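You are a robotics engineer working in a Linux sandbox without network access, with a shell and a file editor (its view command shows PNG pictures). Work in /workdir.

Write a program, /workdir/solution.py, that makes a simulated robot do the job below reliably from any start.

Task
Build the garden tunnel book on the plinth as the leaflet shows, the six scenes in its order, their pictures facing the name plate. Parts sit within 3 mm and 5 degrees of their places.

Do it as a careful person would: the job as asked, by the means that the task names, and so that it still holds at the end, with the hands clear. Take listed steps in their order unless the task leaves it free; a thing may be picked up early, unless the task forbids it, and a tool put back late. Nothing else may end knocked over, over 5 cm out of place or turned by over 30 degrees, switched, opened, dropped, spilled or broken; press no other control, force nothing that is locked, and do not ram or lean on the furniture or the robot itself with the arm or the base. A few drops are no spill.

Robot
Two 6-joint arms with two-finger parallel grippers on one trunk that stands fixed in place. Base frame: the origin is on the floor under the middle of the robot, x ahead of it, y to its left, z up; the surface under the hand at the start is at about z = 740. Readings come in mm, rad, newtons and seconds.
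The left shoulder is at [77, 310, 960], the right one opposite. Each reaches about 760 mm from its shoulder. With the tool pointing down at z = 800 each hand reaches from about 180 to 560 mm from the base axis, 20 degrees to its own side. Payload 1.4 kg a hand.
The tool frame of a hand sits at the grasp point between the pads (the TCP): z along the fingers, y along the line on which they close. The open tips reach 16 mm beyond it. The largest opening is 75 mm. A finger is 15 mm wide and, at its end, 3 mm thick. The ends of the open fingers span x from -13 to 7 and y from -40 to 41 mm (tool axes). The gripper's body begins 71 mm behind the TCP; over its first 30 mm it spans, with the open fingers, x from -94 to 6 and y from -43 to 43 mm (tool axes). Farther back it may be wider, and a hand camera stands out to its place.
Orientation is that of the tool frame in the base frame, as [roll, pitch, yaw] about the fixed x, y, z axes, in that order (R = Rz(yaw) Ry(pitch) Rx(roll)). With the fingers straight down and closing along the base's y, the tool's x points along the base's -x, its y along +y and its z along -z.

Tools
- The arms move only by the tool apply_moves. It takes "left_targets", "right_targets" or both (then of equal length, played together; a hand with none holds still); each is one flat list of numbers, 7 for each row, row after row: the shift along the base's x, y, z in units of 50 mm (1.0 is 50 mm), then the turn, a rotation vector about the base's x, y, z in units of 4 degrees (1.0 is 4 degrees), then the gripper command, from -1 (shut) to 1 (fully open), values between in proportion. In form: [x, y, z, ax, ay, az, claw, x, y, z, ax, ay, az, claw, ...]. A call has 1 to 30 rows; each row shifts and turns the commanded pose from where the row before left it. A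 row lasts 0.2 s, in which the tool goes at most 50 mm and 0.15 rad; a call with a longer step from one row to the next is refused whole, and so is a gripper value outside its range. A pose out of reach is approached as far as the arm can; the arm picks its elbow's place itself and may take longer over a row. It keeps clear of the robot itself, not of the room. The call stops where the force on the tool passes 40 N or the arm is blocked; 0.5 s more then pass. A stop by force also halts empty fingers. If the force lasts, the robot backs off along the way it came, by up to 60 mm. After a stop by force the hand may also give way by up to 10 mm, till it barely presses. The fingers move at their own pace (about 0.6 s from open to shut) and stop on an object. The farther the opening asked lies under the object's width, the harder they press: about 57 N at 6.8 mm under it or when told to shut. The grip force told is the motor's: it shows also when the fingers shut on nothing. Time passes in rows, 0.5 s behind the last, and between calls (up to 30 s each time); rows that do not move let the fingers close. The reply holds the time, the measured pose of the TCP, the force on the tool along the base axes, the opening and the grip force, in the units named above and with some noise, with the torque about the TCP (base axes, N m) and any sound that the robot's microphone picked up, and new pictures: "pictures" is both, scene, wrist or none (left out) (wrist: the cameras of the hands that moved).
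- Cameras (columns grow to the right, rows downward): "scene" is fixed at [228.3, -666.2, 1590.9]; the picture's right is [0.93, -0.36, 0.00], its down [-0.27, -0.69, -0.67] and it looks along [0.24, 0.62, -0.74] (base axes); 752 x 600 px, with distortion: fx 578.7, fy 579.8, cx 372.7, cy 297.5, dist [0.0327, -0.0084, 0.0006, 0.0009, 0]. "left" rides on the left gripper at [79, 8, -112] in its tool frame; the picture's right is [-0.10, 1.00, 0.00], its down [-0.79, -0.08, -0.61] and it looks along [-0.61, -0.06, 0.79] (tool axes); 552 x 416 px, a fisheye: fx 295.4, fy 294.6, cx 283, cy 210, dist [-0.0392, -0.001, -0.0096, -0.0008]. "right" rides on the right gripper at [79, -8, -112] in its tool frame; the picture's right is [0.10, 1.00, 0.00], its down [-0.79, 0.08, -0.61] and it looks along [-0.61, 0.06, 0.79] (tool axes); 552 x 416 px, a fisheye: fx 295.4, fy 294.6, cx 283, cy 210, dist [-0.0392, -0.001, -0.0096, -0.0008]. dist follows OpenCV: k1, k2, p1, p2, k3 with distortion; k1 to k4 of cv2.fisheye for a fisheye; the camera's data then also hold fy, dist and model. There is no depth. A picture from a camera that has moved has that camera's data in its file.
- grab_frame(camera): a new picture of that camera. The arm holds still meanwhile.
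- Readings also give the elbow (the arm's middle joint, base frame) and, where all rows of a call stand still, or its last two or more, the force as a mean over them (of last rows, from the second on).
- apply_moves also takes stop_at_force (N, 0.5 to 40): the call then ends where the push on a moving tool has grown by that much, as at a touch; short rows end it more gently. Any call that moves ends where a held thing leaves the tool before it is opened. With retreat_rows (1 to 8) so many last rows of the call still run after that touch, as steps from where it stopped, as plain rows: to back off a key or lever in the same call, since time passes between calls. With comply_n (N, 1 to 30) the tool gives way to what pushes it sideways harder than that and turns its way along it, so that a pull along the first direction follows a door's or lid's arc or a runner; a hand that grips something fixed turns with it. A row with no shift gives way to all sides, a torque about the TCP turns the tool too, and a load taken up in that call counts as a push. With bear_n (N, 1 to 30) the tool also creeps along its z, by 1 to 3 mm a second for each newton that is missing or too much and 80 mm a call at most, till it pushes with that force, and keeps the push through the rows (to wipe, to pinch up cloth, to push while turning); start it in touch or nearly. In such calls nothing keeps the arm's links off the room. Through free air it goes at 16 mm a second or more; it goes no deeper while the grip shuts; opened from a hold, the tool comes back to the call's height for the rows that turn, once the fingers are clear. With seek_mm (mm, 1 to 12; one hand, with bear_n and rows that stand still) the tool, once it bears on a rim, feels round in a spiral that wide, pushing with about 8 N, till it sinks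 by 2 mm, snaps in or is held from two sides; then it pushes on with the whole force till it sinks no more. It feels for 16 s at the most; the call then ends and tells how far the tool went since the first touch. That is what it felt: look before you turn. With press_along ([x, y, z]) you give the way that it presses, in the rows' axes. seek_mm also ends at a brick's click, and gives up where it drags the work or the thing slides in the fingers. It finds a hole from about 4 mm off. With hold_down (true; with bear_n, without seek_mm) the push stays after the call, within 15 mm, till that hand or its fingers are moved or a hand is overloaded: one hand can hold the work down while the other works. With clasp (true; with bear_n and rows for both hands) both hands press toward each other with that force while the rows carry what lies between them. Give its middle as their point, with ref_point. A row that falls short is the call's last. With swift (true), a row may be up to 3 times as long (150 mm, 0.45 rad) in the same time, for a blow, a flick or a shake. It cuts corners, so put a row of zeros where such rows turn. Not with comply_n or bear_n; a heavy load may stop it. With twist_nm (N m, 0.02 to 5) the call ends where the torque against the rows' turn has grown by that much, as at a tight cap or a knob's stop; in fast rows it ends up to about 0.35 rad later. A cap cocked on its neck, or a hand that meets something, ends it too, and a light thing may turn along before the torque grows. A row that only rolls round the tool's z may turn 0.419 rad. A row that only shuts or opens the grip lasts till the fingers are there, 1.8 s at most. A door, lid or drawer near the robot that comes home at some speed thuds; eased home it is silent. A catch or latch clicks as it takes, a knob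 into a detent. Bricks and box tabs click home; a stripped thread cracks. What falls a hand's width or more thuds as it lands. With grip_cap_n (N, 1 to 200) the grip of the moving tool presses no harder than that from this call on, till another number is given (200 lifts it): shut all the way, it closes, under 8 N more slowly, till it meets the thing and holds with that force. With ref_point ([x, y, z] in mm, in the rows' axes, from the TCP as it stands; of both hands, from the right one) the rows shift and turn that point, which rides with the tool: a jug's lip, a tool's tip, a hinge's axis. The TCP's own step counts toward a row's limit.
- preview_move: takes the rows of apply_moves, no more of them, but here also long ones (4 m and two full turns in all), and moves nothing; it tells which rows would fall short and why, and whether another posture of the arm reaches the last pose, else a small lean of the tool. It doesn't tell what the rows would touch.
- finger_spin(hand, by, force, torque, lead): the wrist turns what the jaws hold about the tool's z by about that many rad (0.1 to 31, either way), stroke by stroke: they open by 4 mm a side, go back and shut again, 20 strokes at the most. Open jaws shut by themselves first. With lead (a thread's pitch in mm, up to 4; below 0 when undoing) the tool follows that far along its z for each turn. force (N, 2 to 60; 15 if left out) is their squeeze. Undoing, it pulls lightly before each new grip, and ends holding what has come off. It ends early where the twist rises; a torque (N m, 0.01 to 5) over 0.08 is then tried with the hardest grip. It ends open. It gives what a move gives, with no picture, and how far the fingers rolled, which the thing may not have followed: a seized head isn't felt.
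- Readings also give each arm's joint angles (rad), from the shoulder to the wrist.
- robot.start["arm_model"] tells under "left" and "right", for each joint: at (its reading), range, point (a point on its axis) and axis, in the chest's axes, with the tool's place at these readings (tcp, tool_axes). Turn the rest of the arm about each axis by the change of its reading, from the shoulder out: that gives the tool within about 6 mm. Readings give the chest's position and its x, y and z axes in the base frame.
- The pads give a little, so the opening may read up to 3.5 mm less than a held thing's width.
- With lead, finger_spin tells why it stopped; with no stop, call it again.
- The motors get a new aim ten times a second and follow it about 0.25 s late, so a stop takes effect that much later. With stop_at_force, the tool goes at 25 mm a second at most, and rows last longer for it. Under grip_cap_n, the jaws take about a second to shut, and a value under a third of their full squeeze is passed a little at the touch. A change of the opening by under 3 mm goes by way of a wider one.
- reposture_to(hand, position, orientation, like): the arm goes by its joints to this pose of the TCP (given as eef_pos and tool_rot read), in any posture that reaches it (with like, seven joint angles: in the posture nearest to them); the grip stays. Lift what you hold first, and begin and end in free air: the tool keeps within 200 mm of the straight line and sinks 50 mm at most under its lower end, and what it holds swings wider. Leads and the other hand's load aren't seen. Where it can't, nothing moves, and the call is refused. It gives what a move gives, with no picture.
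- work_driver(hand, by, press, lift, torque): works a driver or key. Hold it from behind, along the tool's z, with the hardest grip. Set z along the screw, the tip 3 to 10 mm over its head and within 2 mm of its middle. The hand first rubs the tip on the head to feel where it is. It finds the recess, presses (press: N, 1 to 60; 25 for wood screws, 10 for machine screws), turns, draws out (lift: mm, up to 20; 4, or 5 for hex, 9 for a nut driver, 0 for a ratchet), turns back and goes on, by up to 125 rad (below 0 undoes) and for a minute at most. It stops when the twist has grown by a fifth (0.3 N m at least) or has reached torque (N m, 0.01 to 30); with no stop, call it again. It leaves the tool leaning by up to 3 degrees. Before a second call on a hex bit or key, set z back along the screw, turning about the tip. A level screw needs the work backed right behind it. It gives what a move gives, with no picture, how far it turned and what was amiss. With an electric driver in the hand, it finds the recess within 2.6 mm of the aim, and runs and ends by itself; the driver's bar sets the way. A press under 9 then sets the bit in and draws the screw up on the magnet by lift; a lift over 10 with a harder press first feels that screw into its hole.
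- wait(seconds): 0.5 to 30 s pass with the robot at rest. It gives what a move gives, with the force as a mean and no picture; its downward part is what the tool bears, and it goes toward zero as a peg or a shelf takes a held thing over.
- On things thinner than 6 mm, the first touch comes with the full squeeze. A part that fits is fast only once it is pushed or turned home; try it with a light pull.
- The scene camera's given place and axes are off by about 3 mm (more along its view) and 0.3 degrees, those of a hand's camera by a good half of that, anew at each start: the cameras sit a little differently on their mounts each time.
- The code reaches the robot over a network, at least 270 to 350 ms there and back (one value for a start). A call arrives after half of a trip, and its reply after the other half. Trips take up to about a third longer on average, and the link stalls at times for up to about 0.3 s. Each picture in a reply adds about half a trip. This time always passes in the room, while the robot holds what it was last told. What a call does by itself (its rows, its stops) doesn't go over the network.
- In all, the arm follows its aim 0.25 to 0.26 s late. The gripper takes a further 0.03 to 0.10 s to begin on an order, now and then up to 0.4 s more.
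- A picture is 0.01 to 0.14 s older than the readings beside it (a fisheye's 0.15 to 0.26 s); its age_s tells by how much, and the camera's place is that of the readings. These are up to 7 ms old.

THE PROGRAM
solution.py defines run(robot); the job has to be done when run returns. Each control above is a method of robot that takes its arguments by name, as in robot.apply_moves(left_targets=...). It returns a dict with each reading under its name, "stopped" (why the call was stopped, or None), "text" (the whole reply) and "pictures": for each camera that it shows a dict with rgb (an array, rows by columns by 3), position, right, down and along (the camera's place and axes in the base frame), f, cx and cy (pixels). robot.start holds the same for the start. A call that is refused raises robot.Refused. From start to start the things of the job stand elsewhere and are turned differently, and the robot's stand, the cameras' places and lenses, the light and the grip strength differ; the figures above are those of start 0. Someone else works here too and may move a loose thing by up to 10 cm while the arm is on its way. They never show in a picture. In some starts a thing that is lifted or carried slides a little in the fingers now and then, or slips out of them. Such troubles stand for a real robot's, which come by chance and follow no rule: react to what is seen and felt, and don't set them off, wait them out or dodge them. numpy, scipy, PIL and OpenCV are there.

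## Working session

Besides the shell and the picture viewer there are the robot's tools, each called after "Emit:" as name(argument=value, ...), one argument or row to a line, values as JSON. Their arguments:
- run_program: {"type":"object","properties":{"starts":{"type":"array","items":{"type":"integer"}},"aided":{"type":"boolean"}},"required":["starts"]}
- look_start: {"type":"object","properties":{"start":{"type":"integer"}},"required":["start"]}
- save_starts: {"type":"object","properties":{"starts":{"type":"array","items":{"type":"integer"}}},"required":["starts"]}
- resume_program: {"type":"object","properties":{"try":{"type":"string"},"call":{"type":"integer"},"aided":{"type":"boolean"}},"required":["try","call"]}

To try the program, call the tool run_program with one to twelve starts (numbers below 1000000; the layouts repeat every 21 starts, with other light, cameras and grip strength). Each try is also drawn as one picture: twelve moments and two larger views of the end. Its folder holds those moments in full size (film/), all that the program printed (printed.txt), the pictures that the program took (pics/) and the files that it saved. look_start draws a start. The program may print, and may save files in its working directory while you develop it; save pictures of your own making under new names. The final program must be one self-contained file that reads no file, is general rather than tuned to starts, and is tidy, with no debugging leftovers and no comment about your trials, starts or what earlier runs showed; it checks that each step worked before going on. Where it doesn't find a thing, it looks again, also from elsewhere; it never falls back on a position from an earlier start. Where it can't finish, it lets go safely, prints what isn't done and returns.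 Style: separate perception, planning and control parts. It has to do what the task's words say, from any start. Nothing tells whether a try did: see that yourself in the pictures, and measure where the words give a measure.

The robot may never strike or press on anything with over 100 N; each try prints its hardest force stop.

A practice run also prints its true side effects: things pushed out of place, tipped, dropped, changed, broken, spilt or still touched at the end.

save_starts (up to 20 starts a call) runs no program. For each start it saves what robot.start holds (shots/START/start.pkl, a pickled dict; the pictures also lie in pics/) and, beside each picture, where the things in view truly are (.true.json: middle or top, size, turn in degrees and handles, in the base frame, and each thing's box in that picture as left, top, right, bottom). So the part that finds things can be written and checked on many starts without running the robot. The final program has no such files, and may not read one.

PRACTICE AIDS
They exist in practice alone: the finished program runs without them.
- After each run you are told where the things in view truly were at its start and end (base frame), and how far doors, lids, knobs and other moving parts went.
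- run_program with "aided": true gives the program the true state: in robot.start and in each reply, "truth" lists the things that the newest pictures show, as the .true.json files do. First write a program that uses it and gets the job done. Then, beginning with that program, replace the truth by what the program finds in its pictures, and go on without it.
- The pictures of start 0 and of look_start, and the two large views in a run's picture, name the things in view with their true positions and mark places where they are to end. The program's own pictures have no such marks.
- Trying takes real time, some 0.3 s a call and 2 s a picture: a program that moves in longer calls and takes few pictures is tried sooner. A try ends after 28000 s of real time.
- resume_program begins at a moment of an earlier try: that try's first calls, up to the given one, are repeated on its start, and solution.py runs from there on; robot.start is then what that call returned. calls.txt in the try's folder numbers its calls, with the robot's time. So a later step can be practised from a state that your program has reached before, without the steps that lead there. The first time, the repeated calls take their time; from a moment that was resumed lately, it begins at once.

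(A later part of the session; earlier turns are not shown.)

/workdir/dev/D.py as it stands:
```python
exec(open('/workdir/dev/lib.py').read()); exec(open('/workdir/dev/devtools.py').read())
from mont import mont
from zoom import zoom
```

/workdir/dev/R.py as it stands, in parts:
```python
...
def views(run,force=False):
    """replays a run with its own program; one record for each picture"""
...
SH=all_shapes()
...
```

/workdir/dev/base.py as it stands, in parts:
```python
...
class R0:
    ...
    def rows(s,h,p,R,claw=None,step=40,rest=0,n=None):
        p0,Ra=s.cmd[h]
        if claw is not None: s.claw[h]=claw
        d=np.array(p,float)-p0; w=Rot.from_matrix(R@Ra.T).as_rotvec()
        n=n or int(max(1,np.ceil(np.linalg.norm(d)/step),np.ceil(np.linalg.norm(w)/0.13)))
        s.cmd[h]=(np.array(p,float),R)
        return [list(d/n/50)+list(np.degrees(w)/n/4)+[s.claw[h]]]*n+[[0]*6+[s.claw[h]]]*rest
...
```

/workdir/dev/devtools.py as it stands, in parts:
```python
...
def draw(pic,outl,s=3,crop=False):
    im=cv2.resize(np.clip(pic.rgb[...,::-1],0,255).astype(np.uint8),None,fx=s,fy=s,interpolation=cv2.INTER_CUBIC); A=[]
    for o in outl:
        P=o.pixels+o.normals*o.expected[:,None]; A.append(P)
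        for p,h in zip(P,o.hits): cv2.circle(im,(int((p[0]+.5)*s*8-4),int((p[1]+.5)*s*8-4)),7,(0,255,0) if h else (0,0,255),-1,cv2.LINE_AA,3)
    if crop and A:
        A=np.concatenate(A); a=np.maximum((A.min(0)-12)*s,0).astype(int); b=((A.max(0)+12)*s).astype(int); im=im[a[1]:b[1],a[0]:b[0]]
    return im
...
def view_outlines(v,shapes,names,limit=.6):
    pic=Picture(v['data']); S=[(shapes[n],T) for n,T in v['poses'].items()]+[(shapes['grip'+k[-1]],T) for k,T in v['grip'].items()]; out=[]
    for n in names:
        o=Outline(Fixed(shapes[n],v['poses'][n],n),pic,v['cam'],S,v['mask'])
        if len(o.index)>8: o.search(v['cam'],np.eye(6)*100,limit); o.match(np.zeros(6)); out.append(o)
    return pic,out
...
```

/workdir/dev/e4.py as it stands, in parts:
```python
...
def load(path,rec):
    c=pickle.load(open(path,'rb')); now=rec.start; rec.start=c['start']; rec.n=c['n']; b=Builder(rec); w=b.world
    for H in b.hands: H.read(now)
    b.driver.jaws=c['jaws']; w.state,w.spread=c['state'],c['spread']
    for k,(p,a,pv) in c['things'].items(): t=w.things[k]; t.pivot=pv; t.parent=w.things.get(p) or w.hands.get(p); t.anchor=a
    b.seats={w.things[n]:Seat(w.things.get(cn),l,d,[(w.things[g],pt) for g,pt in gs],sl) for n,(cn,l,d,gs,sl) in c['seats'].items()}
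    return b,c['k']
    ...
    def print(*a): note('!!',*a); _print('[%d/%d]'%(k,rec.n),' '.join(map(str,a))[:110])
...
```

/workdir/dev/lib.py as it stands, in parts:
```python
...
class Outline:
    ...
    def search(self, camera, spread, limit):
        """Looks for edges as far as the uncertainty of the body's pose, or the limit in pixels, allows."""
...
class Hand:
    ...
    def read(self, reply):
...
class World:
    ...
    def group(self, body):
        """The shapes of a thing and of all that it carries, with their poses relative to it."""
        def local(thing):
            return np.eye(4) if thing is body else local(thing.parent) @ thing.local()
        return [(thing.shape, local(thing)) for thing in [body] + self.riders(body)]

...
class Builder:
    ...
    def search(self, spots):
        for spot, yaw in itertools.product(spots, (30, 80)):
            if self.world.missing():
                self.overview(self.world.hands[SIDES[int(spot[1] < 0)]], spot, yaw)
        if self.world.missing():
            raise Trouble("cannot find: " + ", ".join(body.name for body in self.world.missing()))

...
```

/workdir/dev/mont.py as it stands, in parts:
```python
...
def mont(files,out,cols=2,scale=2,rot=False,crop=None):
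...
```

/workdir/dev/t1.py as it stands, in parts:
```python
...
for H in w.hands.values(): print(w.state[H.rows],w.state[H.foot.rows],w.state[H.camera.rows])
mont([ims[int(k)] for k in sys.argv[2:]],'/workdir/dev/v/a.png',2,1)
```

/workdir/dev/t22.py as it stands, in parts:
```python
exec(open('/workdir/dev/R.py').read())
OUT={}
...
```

```bash
cd /workdir && cat > dev/t30.py <<'EOF'
import pickle,sys,numpy as np
np.set_printoptions(precision=1,suppress=True,linewidth=200)
L=pickle.load(open('/workdir/runs/%s/log.pkl'%sys.argv[1],'rb')); a,b=int(sys.argv[2]),int(sys.argv[3])
for tag,r in L[a:b+1]:
    kw={k:(len(v)//7 if 'targets' in k else v) for k,v in r['kw'].items()}
    if r['call']=='grab_frame': print(r['n'],'grab',kw); continue
    s='left' if 'left_targets' in kw else 'right'
    print(r['n'],r['time_s'],kw,np.array(r[s+'_eef_pos']),'op',r[s+'_opening'],'gf',r[s+'_gripper_force'],np.array(r[s+'_ft_force']),r['stopped'],[l for l in r['text'].split('\n') if 'heard' in l])
EOF
python dev/t30.py 015_start88 46 60; echo; python dev/t30.py 015_start90 60 76; echo; python dev/t30.py 015_start84 280 289;  echo; python dev/t30.py 015_start91 275 284; echo; python dev/t30.py 015_start88 22 28
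```

```text
46 grab {'camera': 'right'}
47 105.0 {'left_targets': 11} [541.1 321.1 879.7] op 30.7 gf 0.1 [5.8 0.3 0.3] None []
48 grab {'camera': 'left'}
49 107.1 {'left_targets': 2} [543.2 318.6 871.4] op 30.7 gf 0.0 [4.6 0.4 1.4] None []
50 108.7 {'left_targets': 4} [544.7 319.  839.9] op 30.7 gf 0.1 [0.1 1.2 2.8] None []
51 grab {'camera': 'left'}
52 110.9 {'left_targets': 3} [544.7 318.8 834.3] op 30.7 gf 0.1 [-4.6  0.6 -0.4] None []
53 112.7 {'left_targets': 2, 'grip_cap_n': 30} [544.2 317.8 832.9] op 14.4 gf 29.3 [ 0.9  1.6 -0.8] None []
54 114.1 {'left_targets': 3} [543.  318.3 840.2] op 14.4 gf 29.4 [ 0.   0.9 -1.4] None []
55 115.8 {'left_targets': 2} [543.4 319.1 854.2] op 7.4 gf 27.8 [-1.6  0.5 -0.6] None []
56 117.2 {'left_targets': 2} [542.  318.8 853.3] op 31.4 gf 0.0 [ 5.3 -0.1  0.4] None []
57 118.6 {'left_targets': 3} [543.1 319.  902.6] op 31.4 gf 0.0 [4.  1.4 1. ] None []
58 120.9 {'left_targets': 7} [491.  352.2 952.3] op 74.8 gf 0.0 [-0.3 -0.3 -1.5] None []
59 grab {'camera': 'left'}
60 124.1 {'left_targets': 2} [492.3 353.4 956.5] op 74.8 gf 0.1 [-3.  -1.3 -1.7] None []

60 grab {'camera': 'right'}
61 122.8 {'left_targets': 16} [522.2 428.8 886.4] op 31.4 gf 0.0 [-0.1  1.1  0.4] None []
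62 grab {'camera': 'left'}
63 124.7 {'left_targets': 2} [522.6 428.2 870.7] op 31.4 gf 0.0 [-3.3 -1.  -1. ] None []
64 126.3 {'left_targets': 4} [522.7 428.3 837.5] op 31.4 gf 0.1 [-0.1  0.1  0. ] None []
65 grab {'camera': 'left'}
66 129.1 {'left_targets': 2, 'grip_cap_n': 30} [522.9 427.5 837.2] op 14.4 gf 29.2 [-3.5 -0.6 -0.1] None []
67 130.3 {'left_targets': 2} [522.7 428.  843.2] op 14.4 gf 28.9 [ 0.5  0.8 -1.3] None []
68 131.5 {'left_targets': 2} [523.2 427.9 855.2] op 14.4 gf 29.3 [ 0.2  0.7 -1.5] None []
69 grab {'camera': 'left'}
70 137.6 {'right_targets': 21} [ 283.6 -361.4  948.6] op 74.9 gf 0.1 [2.9 0.4 1.5] None []
71 144.4 {'left_targets': 29} [354.1 -34.9 869.9] op 7.4 gf 27.3 [ 0.  -1.   0.6] None []
72 148.9 {'right_targets': 18} [ 382.7 -179.5  878.9] op 74.9 gf 0.1 [ 0.2 -0.8  0.9] None []
73 150.3 {'left_targets': 2} [353.5 -34.6 869.1] op 31.4 gf 0.1 [-0.1 -1.1  0.6] None []
74 151.8 {'left_targets': 3} [354.  -34.1 913.7] op 31.4 gf 0.0 [ 0.3  0.  -1.9] None []
75 156.3 {'left_targets': 18} [472.1 462.  958. ] op 74.9 gf 0.0 [-3.7 -1.8 -0.9] None []
76 grab {'camera': 'left'}

280 grab {'camera': 'right'}
281 484.8 {'right_targets': 3} [ 463.1 -380.4  772.1] op 47.6 gf 0.0 [-3.4  0.7  0.5] None []
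282 grab {'camera': 'right'}
283 487.6 {'right_targets': 2, 'grip_cap_n': 30} [ 463.7 -380.3  772.4] op 23.5 gf 28.4 [1.8 0.1 1. ] None []
284 488.8 {'right_targets': 2} [ 463.  -381.   778.9] op 23.5 gf 27.9 [-0.4  0.1 -1.1] None []
285 490.0 {'right_targets': 2} [ 462.5 -380.5  790.5] op 23.5 gf 27.6 [-0.6 -0.3 -1.6] None []
286 grab {'camera': 'right'}
287 493.2 {'right_targets': 20} [ 471.4 -322.5  911.5] op 0.0 gf 43.5 [ 2.  -0.9 -0.4] stopped in row 9 (right hand): the held thing left the tool; the commanded pose is now the measured one ['heard: thud']
288 494.8 {'right_targets': 2} [ 471.2 -323.3  911.1] op 48.1 gf 0.0 [ 2.  -0.2 -0.1] None []
289 496.2 {'right_targets': 3} [ 472.8 -323.3  959.2] op 48.1 gf 0.0 [ 1.1  0.2 -0.9] None []

275 471.6 {'right_targets': 3} [ 515.3 -295.7  772.8] op 47.5 gf 0.1 [-3.5  0.5  0.5] None []
276 grab {'camera': 'right'}
277 474.9 {'right_targets': 2, 'grip_cap_n': 30} [ 516.  -295.4  772.1] op 23.5 gf 26.6 [ 3.6 -0.3  1.3] None []
278 476.3 {'right_targets': 3} [ 514.7 -294.6  779.5] op 23.5 gf 27.0 [ 1.4  0.1 -1.2] None []
279 477.5 {'right_targets': 2} [ 513.3 -295.2  791.1] op 23.5 gf 27.1 [ 0.5  0.7 -1.7] None []
280 grab {'camera': 'right'}
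281 483.4 {'left_targets': 20} [276.5 357.5 950.2] op 74.9 gf 0.1 [1.6 0.5 0.6] None []
282 486.1 {'right_targets': 23} [ 483.5 -234.7  908.9] op 0.0 gf 40.6 [-4.1 -1.5 -1.4] stopped in row 9 (right hand): the held thing left the tool; the commanded pose is now the measured one ['heard: thud']
283 487.5 {'right_targets': 2} [ 483.3 -234.3  908. ] op 48.0 gf 0.1 [-2.  -0.9 -0.6] None []
284 489.0 {'right_targets': 3} [ 482.5 -234.2  952.1] op 48.0 gf 0.0 [ 0.4 -0.3 -1.2] None []

22 55.0 {'left_targets': 4} [408.4  59.9 774.6] op 16.7 gf 50.0 [  3.2  -2.  -11.7] None []
23 57.5 {'left_targets': 13} [336.3  52.  781.9] op 0.0 gf 36.5 [-1.5  0.2 -0.6] stopped in row 9 (left hand): the held thing left the tool; the commanded pose is now the measured one []
24 58.7 {'left_targets': 2} [334.   52.1 770.9] op 0.0 gf 36.5 [ 0.2 -0.3  1.8] None []
25 60.1 {'left_targets': 2} [334.   52.1 770.8] op 23.0 gf 0.0 [-0.4  1.5  0.7] None []
26 61.5 {'left_targets': 3} [332.4  53.5 840.1] op 23.0 gf 0.1 [ 0.8 -0.6 -1.1] None []
27 66.4 {'left_targets': 12} [419.2 -48.2 801. ] op 23.0 gf 0.2 [-0.2 -0.3  1.3] None []
28 grab {'camera': 'left'}
```

```bash
cd /workdir && cat > dev/t31.py <<'EOF'
import sys,glob,re,numpy as np
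np.set_printoptions(precision=1,suppress=True,linewidth=200)
for f in sorted(glob.glob('/workdir/runs/%s_*/notes.txt'%sys.argv[1])):
    cur=None; rows=[]
    for l in open(f):
        if l.startswith('take'): cur=[l.split(' flip')[0][5:],[],None,0]; rows.append(cur)
        if 'in hand' in l: cur[1].append(np.array(l.split('in hand [')[1].split(']')[0].split(),float))
        if l.startswith('  seated'): cur[2]=l.split()[1:4]
    print(f.split('/')[-2])
    for n,H,s,_ in rows:
        if H:
            H=np.array(H); big=np.abs(H[:,[0,2]]).max()>2.6 or np.abs(H[:,3:]).max()>2.5
            if big or len(sys.argv)>2: print('   ',n,len(H),H[0],H[-1],s)
EOF
python dev/t31.py 015
```

```text
015_start80
    blue left 5 [-2.4 -0.1  0.8  0.2 -0.   0.1] [-2.7 -0.   1.5  0.3  0.3  0.1] ['0.86', '0.40', '0.48']
    crest right 6 [ 2.2 -0.1  2.9  0.2  0.7 -0.1] [ 2.5 -0.2  3.2  0.1  0.8  0. ] ['0.74', '0.16', '-0.13']
015_start81
015_start82
    first wall left 7 [ 0.7 -0.1  4.2  0.7 -0.   0.2] [ 0.5 -0.1  4.4  0.1 -0.3  0.1] ['0.87', '0.31', '-0.01']
    blue left 5 [ 1.6  0.2  3.8  0.1  0.1 -0. ] [ 1.4  0.1  4.3  0.   0.4 -0. ] ['0.81', '0.72', '0.54']
    yellow left 5 [ 1.2  0.1  1.9  0.1 -0.1  0. ] [ 1.2  0.1  2.7  0.1 -0.2 -0. ] ['0.84', '0.61', '0.00']
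    green left 7 [ 0.9  0.1  3.4  0.3 -0.3 -0. ] [ 1.   0.1  4.   0.1 -0.4 -0.1] ['0.88', '0.64', '0.00']
    pink left 5 [ 2.2  0.1  2.3  0.  -0.1  0. ] [ 2.1  0.   3.1 -0.1 -0.1  0. ] ['0.85', '0.57', '0.00']
    cream right 4 [ 0.8  0.  -4.9 -0.1  0.4 -0.3] [ 1.3  0.  -4.4 -0.1 -0.6 -0.3] ['0.76', '1.04', '0.03']
015_start83
    second wall left 5 [ 0.4 -0.2  2.4  0.7  0.6  0.4] [ 0.5 -0.3  2.5  0.4  0.5  0.5] ['0.71', '0.38', '0.29']
    pink left 5 [-0.4 -0.1  3.   0.2  0.1 -0. ] [-0.2 -0.1  3.1  0.1  0.  -0. ] ['0.74', '0.30', '0.71']
    crest right 5 [ 1.8  0.   2.9  0.6  0.8 -0.1] [ 1.9 -0.   2.9  0.4  0.9 -0.1] ['0.76', '0.06', '-0.29']
015_start84
    green left 7 [ 0.8  0.   3.6  0.  -0.1 -0. ] [ 0.7  0.   4.   0.1 -0.2 -0. ] ['0.84', '0.75', '0.00']
    roof right 5 [ 0.1 -0.  -4.7 -0.1  0.9 -0.2] [ 0.1 -0.  -4.7 -0.   0.9 -0.2] ['0.77', '0.34', '0.04']
    crest right 5 [ 2.4  0.   3.3  0.4 -0.2 -0. ] [ 2.7 -0.1  3.4  0.3  0.1 -0. ] ['0.81', '0.22', '-0.11']
015_start85
    second wall left 7 [-0.7  0.   3.5  0.2  0.2 -0.1] [-0.6 -0.   3.4  0.1  0.2 -0.4] ['0.83', '0.40', '0.23']
    pink left 7 [ 1.8 -0.1  4.5  0.2 -0.2 -0. ] [ 1.9  0.   4.6  0.1 -0.2  0.1] ['0.83', '0.36', '0.34']
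    cream right 5 [-2.6  0.1  1.  -0.1 -0.4 -0.2] [-2.6  0.   1.2 -0.3 -0.2 -0.1] ['0.78', '0.29', '0.00']
015_start86
    second wall left 8 [-0.6 -0.1  3.4  0.3  0.1  0.1] [-0.3 -0.   3.   0.2 -0.1  0.2] ['0.83', '0.69', '-0.00']
    blue left 7 [-0.7 -0.   4.9  0.1 -0.  -0.1] [-0.3 -0.2  4.6  0.  -0.1 -0.1] ['0.88', '0.23', '-0.03']
    yellow left 5 [-0.   0.2  2.6  0.6  0.2  0.3] [ 0.3 -0.   3.3  0.1  0.1  0. ] ['0.84', '0.35', '0.58']
015_start87
    crest right 6 [-0.3 -0.1  4.6  0.2 -0.  -0.3] [-0.2 -0.1  4.3  0.2  0.6 -0.4] ['0.76', '0.12', '-0.05']
015_start88
015_start89
    second wall left 6 [-1.3  0.1 -1.2  0.8 -3.2  0.2] [-1.1 -0.  -1.6  0.6 -2.8  0.2] ['0.83', '0.22', '0.63']
    green left 7 [-0.6  0.   4.6 -0.1 -0.2  0.1] [-0.4  0.1  5.  -0.  -0.5  0.1] ['0.85', '0.60', '0.00']
    pink left 5 [ 2.7  0.2  1.4 -0.   0.9 -0.1] [ 2.8  0.2  2.1 -0.   1.  -0.2] ['0.75', '0.43', '0.00']
015_start90
    first wall left 5 [-0.6 -0.1  3.6  0.1 -0.1 -0.1] [-0.4 -0.1  3.6  0.1  0.  -0.1] ['0.87', '0.44', '0.62']
015_start91
    second wall left 6 [-1.8  0.1  3.4  0.7  0.2  0.2] [-1.6  0.   3.2  0.3  0.1  0.2] ['0.78', '0.44', '0.06']
    crest right 5 [ 1.6 -0.1  2.4  0.4  0.9 -0.1] [ 1.8 -0.1  2.6  0.4  1.1 -0.1] ['0.79', '0.12', '-0.19']
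```

View /workdir/runs/015_start90/film.png

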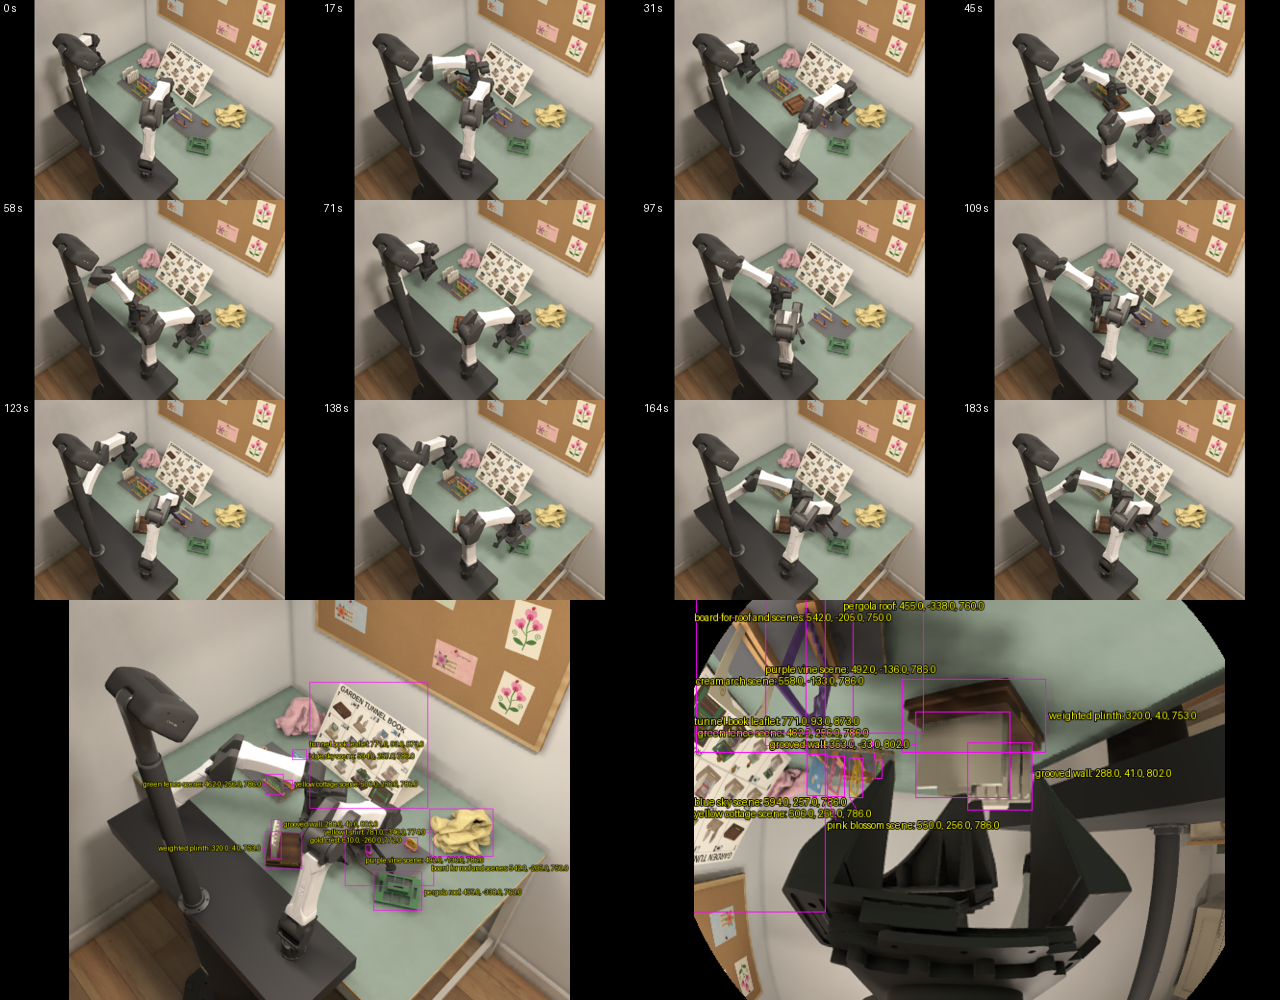

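```bash
cd /workdir && grep -H "second guess" runs/015_*/notes.txt | grep -v start81 | sed 's#runs/015_start##; s#/notes.txt##' | awk '{print}' | cut -c1-100 | head -120; grep -H "seated" runs/015_*/notes.txt | awk '{ if ($3<0.7 || $4>1.0 || $5>0.9) print }' | sed 's#runs/015_start##; s#/notes.txt##'
```

```text
80:   second guess yellow 83.66 0.44 62.68 0.41
80:   second guess yellow 79.68 0.44 65.30 0.33
80:   second guess yellow 79.18 0.28 73.66 0.44
80:   second guess yellow 56.61 0.30 61.79 0.38
80:   second guess yellow 42.00 0.50 47.00 0.51
80:   second guess cream 160.98 0.39 156.26 0.39
80:   second guess cream 160.98 0.39 208.69 0.05
82:   second guess second wall 209.38 0.46 230.12 0.16
82:   second guess second wall 209.38 0.46 234.99 0.12
82:   second guess yellow 87.72 0.48 85.27 0.45
82:   second guess yellow 50.00 0.34 48.00 0.40
82:   second guess green 80.58 0.47 88.13 0.47
82:   second guess purple 66.24 0.35 55.33 0.60
82:   second guess purple 81.13 0.37 58.99 0.62
82:   second guess purple 72.61 0.38 56.87 0.61
82:   second guess purple 73.54 0.36 58.17 0.57
82:   second guess purple 67.76 0.46 67.50 0.47
82:   second guess purple 61.47 0.41 62.47 0.45
82:   second guess cream 135.84 0.44 140.67 0.43
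82:   second guess cream 135.84 0.44 235.11 0.03
82:   second guess cream 169.37 0.26 168.45 0.15
82:   second guess cream 169.37 0.26 165.44 0.02
82:   second guess crest 31.76 0.27 33.99 0.56
83:   second guess second wall 227.62 0.49 226.62 0.48
83:   second guess second wall 112.46 0.46 114.45 0.47
83:   second guess second wall 122.81 0.48 115.43 0.58
83:   second guess second wall 124.17 0.31 104.12 0.53
83:   second guess second wall 77.80 0.47 58.21 0.72
83:   second guess yellow 54.24 0.47 54.24 0.48
83:   second guess green 125.28 0.40 252.59 0.05
83:   second guess green 125.28 0.40 146.32 0.35
83:   second guess green 160.15 0.39 162.94 0.48
83:   second guess green 155.65 0.44 162.22 0.52
83:   second guess green 156.07 0.43 159.37 0.51
83:   second guess green 151.28 0.46 153.39 0.55
83:   second guess green 73.79 0.42 75.59 0.41
83:   second guess purple 148.29 0.49 148.34 0.50
83:   second guess pink 72.90 0.34 76.02 0.34
83:   second guess pink 81.29 0.35 82.71 0.38
83:   second guess cream 144.86 0.44 143.07 0.46
83:   second guess cream 144.86 0.44 241.40 0.01
83:   second guess cream 172.05 0.33 170.63 0.33
83:   second guess cream 172.05 0.33 198.78 0.01
83:   second guess cream 58.50 0.37 57.67 0.36
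84:   second guess yellow 84.87 0.31 72.41 0.35
84:   second guess yellow 87.36 0.27 77.87 0.34
84:   second guess yellow 88.41 0.35 65.43 0.35
84:   second guess yellow 39.00 0.36 20.00 0.45
84:   second guess purple 124.09 0.49 132.17 0.55
84:   second guess purple 124.09 0.49 171.10 0.02
84:   second guess purple 56.55 0.49 57.12 0.47
84:   second guess purple 61.48 0.41 62.61 0.36
84:   second guess cream 158.52 0.38 153.64 0.34
84:   second guess cream 158.52 0.38 235.18 0.03
84:   second guess crest 58.37 0.49 83.57 0.00
84:   second guess crest 58.37 0.49 52.54 0.22
85:   second guess second wall 272.58 0.45 194.22 0.13
85:   second guess second wall 272.58 0.45 245.02 0.17
85:   second guess second wall 125.61 0.47 125.77 0.57
85:   second guess yellow 69.71 0.44 75.96 0.47
85:   second guess yellow 41.60 0.31 42.82 0.25
85:   second guess green 152.95 0.42 139.33 0.55
85:   second guess green 148.75 0.49 145.92 0.55
85:   second guess green 69.94 0.41 72.60 0.41
85:   second guess pink 142.34 0.49 176.56 0.00
85:   second guess pink 142.34 0.49 165.73 0.59
85:   second guess pink 84.62 0.50 84.57 0.48
85:   second guess cream 120.81 0.36 124.56 0.35
85:   second guess cream 120.81 0.36 214.44 0.03
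85:   second guess cream 133.73 0.47 130.76 0.50
85:   second guess cream 133.73 0.47 182.06 0.04
85:   second guess cream 63.62 0.49 64.73 0.45
85:   second guess crest 32.03 0.12 34.62 0.55
85:   second guess crest 38.55 0.38 39.41 0.73
86:   second guess yellow 46.90 0.45 49.86 0.48
86:   second guess green 109.99 0.49 264.42 0.05
86:   second guess green 109.99 0.49 114.63 0.47
86:   second guess green 141.33 0.50 140.65 0.59
86:   second guess green 93.06 0.45 92.65 0.52
86:   second guess pink 76.23 0.40 76.23 0.42
86:   second guess pink 85.95 0.45 83.18 0.59
86:   second guess cream 130.64 0.49 112.96 0.48
86:   second guess cream 130.64 0.49 238.84 0.11
86:   second guess roof board 982.33 0.46 980.28 0.72
86:   second guess cream 177.37 0.40 171.38 0.40
86:   second guess cream 177.37 0.40 198.24 0.03
86:   second guess cream 60.35 0.49 62.17 0.51
87:   second guess first wall 244.10 0.49 244.10 0.49
87:   second guess second wall 321.08 0.46 232.59 0.07
87:   second guess second wall 321.08 0.46 237.82 0.10
87:   second guess yellow 116.86 0.31 129.90 0.36
87:   second guess yellow 99.04 0.35 91.23 0.59
87:   second guess yellow 92.01 0.39 92.66 0.54
87:   second guess yellow 89.01 0.39 87.76 0.50
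87:   second guess yellow 87.95 0.43 89.53 0.51
87:   second guess yellow 90.30 0.39 88.03 0.47
87:   second guess yellow 84.55 0.46 86.56 0.49
87:   second guess yellow 44.00 0.43 45.00 0.44
87:   second guess green 151.46 0.49 154.62 0.51
87:   second guess green 130.50 0.35 111.81 0.38
87:   second guess green 129.63 0.27 81.90 0.51
87:   second guess green 129.23 0.33 105.14 0.39
87:   second guess green 130.55 0.29 101.59 0.41
87:   second guess green 126.40 0.35 123.77 0.42
87:   second guess green 69.51 0.26 78.79 0.32
87:   second guess purple 61.70 0.45 64.90 0.43
87:   second guess cream 177.03 0.34 170.58 0.33
87:   second guess cream 177.03 0.34 209.98 0.04
87:   second guess crest 49.87 0.47 59.41 0.00
87:   second guess crest 49.87 0.47 53.70 0.07
87:   second guess crest 32.71 0.41 33.43 0.54
88:   second guess plinth 411.54 0.02 292.00 0.99
89:   second guess first wall 212.39 0.49 324.38 0.32
89:   second guess first wall 212.39 0.49 272.78 0.05
89:   second guess first wall 130.80 0.18 132.09 0.55
89:   second guess yellow 89.67 0.48 89.00 0.46
89:   second guess yellow 83.14 0.36 88.87 0.42
89:   second guess yellow 89.16 0.36 89.65 0.39
89:   second guess yellow 92.56 0.40 92.23 0.39
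89:   second guess yellow 47.00 0.34 28.00 0.57
82:  seated 0.76 1.04 0.03 [ 0.76  0.51  0.03 -0.37 -0.1  -0.01]
85:  seated 0.89 0.48 1.02 [-0.3   0.02  1.02 -0.43 -0.2   0.02]
91:  seated 0.87 0.85 1.03 [-0.57 -0.34  1.03 -0.7  -0.5   0.08]
```

```bash
cd /workdir && grep -H "REPLY" runs/015_*/notes.txt | sed 's#runs/015_start##; s#/notes.txt##' | cut -c1-170 | python -c "
import sys,re,numpy as np
for l in sys.stdin:
    f=np.array(re.search(r'F \[(.*?)\]',l).group(1).split(),float); m=np.array(re.search(r'miss \[(.*?)\]',l).group(1).split(),float)
    if np.abs(f).max()>12.5 or np.abs(m[:3]).max()>9 or '[]' not in l: print(l.rstrip())
"; grep -H "closing lean" runs/015_*/notes.txt | awk '$4>0' | sed 's#runs/015_start##; s#/notes.txt##'
```

```text
80:   REPLY r t 345.90 F [-3.  -3.3 -2.3] miss [ 24.8 -45.2  26.5  -3.7   1.7 -29. ] op 1.30 [] None
80:   REPLY r t 459.50 F [3.3 3.2 0.9] miss [ 26.7 -44.5  24.   -2.9   0.8 -29.1] op 1.30 [] None
82:   REPLY l t 166.10 F [ 0.2  1.8 12.6] miss [-0.6 -0.3  1.6 -0.1 -0.   0. ] op 14.60 [] None
82:   REPLY l t 269.60 F [-2.2  2.2 13.6] miss [ 0.5 -0.6  3.2 -0.3 -0.2  0.1] op 1.40 [] None
82:   REPLY l t 320.20 F [ 0.1 -1.6 15.8] miss [-0.3 -0.6  3.4 -0.3 -0.3  0. ] op 1.40 [] None
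82:   REPLY r t 351.30 F [ 4.4  2.8 -0.1] miss [ 18.6 -52.2  29.6  -8.2   0.2 -50.2] op 1.40 [] None
82:   REPLY r t 383.40 F [-0.8 -1.2 -1.1] miss [ -0.2  -0.5 -10.8  -0.4  -0.1  -0.5] op 8.60 [] None
82:   REPLY l t 392.40 F [-5.  -0.1 -1.6] miss [-0.8 -4.2 37.8  0.  -2.1 -0.6] op 20.50 [] None
82:   REPLY r t 470.70 F [ 2.   1.9 -0.6] miss [ 27.6 -48.3  23.4  -0.6  -1.6 -45.1] op 1.10 [] None
82:   REPLY r t 540.00 F [-4.2 -1.1 -0.2] miss [-54.3  89.2  85.1  -1.6  -0.4  42.9] op 24.30 [] None
82:   REPLY r t 562.40 F [ 0.6  0.1 -1. ] miss [ 76.5 -74.1  14.1  -0.7  -1.7 -68.9] op 3.20 [] None
84:   REPLY l t 52.90 F [  1.2  -1.6 -12.7] miss [ 0.3  1.7 -7.6  0.4  0.2  0.1] op 16.50 [] None
84:   REPLY l t 96.40 F [ 0.7 -0.2  0.9] miss [-1.   0.1 27.3  0.3  0.1  0.3] op 14.50 [] None
84:   REPLY l t 253.10 F [ 0.6 -0.3 15.7] miss [ 0.1 -0.1  3.2  0.2 -0.  -0.2] op 1.20 [] None
84:   REPLY r t 335.00 F [2.7 2.1 1.2] miss [ 17.2 -35.8  27.8  -3.   -0.  -25. ] op 0.90 [] None
84:   REPLY r t 445.00 F [-1.5 -1.6 -1.5] miss [ 20.3 -39.   23.7  -2.9   0.  -28.3] op 1.20 [] None
84:   REPLY r t 478.80 F [-0.4 -0.2 -0.5] miss [ 0.4  3.9 84.3  0.2  0.7  2. ] op 47.60 [] None
84:   REPLY r t 493.20 F [ 2.  -0.9 -0.4] miss [ 141.6 -330.5   19.     2.6   -4.2  -14.2] op 0.00 ['heard: thud', 'stopped in row 9 (right hand): the held thing left the
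85:   REPLY l t 58.40 F [ 0.6  0.7 -6.7] miss [-8.2 10.5  3.7  2.3  1.5 -2.1] op 16.50 [] None
85:   REPLY l t 62.40 F [-0.9  1.4 -1.3] miss [ 11.7 -13.3   0.1  -2.9  -2.6   2. ] op 16.80 [] None
86:   REPLY l t 183.80 F [ 1.6 -0.9  0.5] miss [-1.7  2.1 28.1 -0.4 -0.1  0.3] op 14.30 [] None
87:   REPLY r t 49.30 F [ 0.7  0.1 -8.2] miss [-0.5  0.4 -9.1  0.1  0.1 -0. ] op 16.60 [] None
87:   REPLY l t 95.00 F [-3.6  3.2 -0.8] miss [ 1.3  1.6 28.3  0.1  0.1  0.1] op 14.40 [] None
87:   REPLY l t 161.50 F [ 1.1  0.3 18.8] miss [ 0.5 -0.1  8.9 -0.5 -0.6  0.1] op 14.40 [] None
87:   REPLY l t 287.80 F [-2.   4.5 14.1] miss [ 0.4  0.7  3.7  0.5 -0.  -0. ] op 1.00 [] None
87:   REPLY r t 370.80 F [-1.8 -1.3 -1.7] miss [ 16.4 -48.4  28.4  -6.4   0.7 -41.1] op 1.30 [] None
87:   REPLY r t 483.40 F [-2.6 -2.1 -3.3] miss [ 24.9 -50.5  27.1  -5.1   0.6 -41.6] op 1.30 [] None
88:   REPLY l t 57.50 F [-1.5  0.2 -0.6] miss [56.1  5.7  6.9  0.2 -0.9 -0.5] op 0.00 ['stopped in row 9 (left hand): the held thing left the tool; the commanded pose is
89:   REPLY l t 60.40 F [ 4.6 -0.5 -9.9] miss [-3.3 11.8  3.1  0.7  0.2  9.3] op 16.60 [] None
89:   REPLY l t 288.80 F [-1.3  1.8 14.4] miss [-0.2 -0.5  3.6  0.  -0.2 -0.1] op 1.30 [] None
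89:   REPLY l t 344.20 F [ 2.2 -2.4 12.9] miss [0.7 0.8 2.4 0.1 0.1 0.2] op 1.30 [] None
89:   REPLY l t 411.70 F [-5.7  0.2 -1.3] miss [-0.8 -2.9 38.3 -0.2 -2.3 -0.9] op 20.60 [] None
89:   REPLY r t 492.80 F [2.6 2.2 2.1] miss [ 26.4 -39.7  23.1  -1.    0.8 -44.2] op 0.90 [] None
89:   REPLY r t 576.20 F [4.2 0.1 1.2] miss [-6.   9.5 85.2  0.  -4.4  4.3] op 24.00 [] None
89:   REPLY r t 601.20 F [ 0.3  0.2 -0.6] miss [ 50.1 -35.2  14.3  -3.3  -0.2 -39.9] op 3.40 [] None
91:   REPLY l t 53.00 F [  1.5  -0.5 -13.1] miss [-2.4  0.5 -6.7 -0.1  0.8 -0.4] op 16.60 [] None
91:   REPLY l t 61.50 F [ 0.9  0.2 -3.6] miss [  5.4 -10.5   2.9  -1.7  -1.9  -2. ] op 16.60 [] None
91:   REPLY r t 486.10 F [-4.1 -1.5 -1.4] miss [ 159.4 -241.5   20.8    4.1    8.2   93.4] op 0.00 ['heard: thud', 'stopped in row 9 (right hand): the held thing left the
80:   closing lean 9 abs 5.41
80:   closing lean 1 abs -2.62
80:   closing lean 8 abs 7.10
82:   closing lean 10 abs 6.31
82:   closing lean 3 abs -0.64
82:   closing lean 8 abs 7.08
83:   closing lean 15 abs 11.20
83:   closing lean 7 abs 3.19
83:   closing lean 8 abs 7.20
84:   closing lean 11 abs 7.25
84:   closing lean 3 abs -0.69
84:   closing lean 10 abs 9.08
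85:   closing lean 13 abs 8.96
85:   closing lean 5 abs 1.31
85:   closing lean 9 abs 8.03
86:   closing lean 12 abs 8.23
86:   closing lean 2 abs -1.76
86:   closing lean 8 abs 7.28
87:   closing lean 12 abs 8.25
87:   closing lean 4 abs 0.32
87:   closing lean 6 abs 5.34
89:   closing lean 10 abs 6.31
89:   closing lean 3 abs -0.57
89:   closing lean 4 abs 7.20
89:   closing lean 12 abs 11.20
91:   closing lean 10 abs 6.07
91:   closing lean 1 abs -2.67
91:   closing lean 9 abs 8.55
```

```bash
cd /workdir && cat > dev/t32.py <<'EOF'
exec(open('/workdir/dev/R.py').read())
run=sys.argv[1]; V,L=views(run); ims=[]
for step,name in ((6,'yellow'),(7,'green'),(10,'cream')):
    vs=[v for v in V if v['tag']==step]
    side=[v['held'][name] for v in vs if name in v['held']][0]
    own=[v for v in vs if v['side']==side]
    for v in (own[1],own[-4]):
        pic,out=view_outlines(v,SH,[name]); im=np.ascontiguousarray(draw(pic,out,4,True)[::-1,::-1]); cv2.putText(im,'%d %d/%d'%(v['n'],out[0].share.sum(),100*out[0].score),(5,20),0,.6,(0,255,255),2); ims.append(im)
mont(ims,'/workdir/dev/v/a.png',6,1)
EOF
python dev/t32.py 015_start87
```

```text
015_start87 AssertionError() 235Traceback (most recent call last):
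  File "/workdir/dev/t32.py", line 5, in <module>
    side=[v['held'][name] for v in vs if name in v['held']][0]
         ~~~~~~~~~~~~~~~~~~~~~~~~~~~~~~~~~~~~~~~~~~~~~~~~~~^^^
IndexError: list index out of range
```

View /workdir/dev/v/a.png

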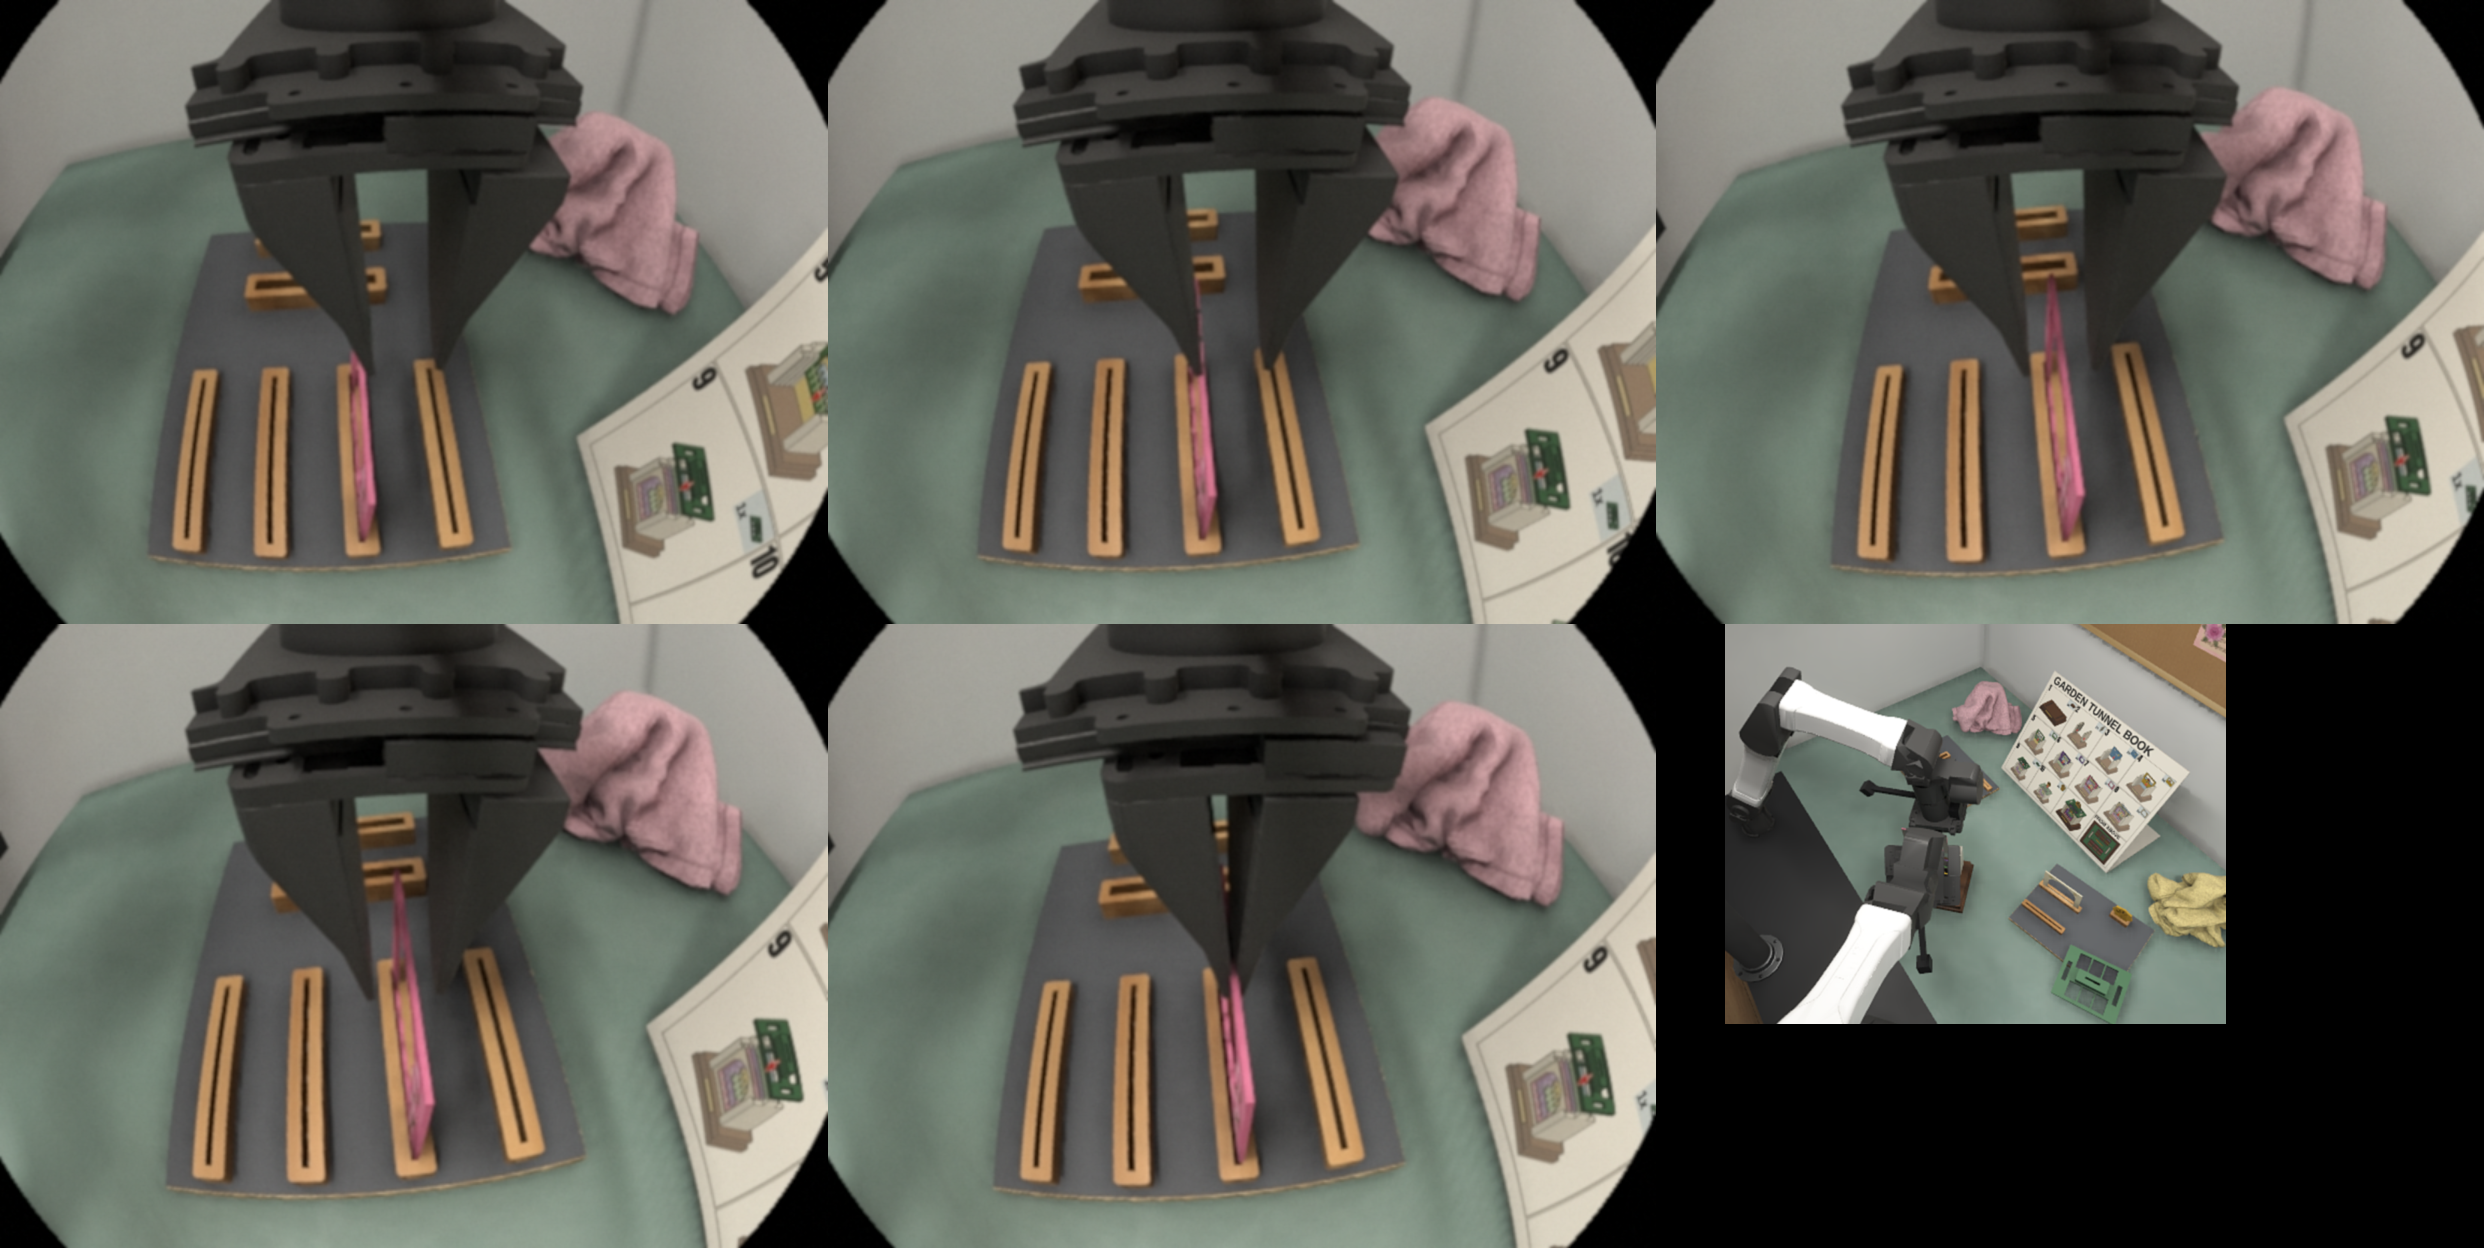

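```bash
cd /workdir && sed -i "s/,(10,'cream'))/,(8,'purple'))/" dev/t32.py && python dev/t32.py 015_start87 && echo done
```

```text
done
```

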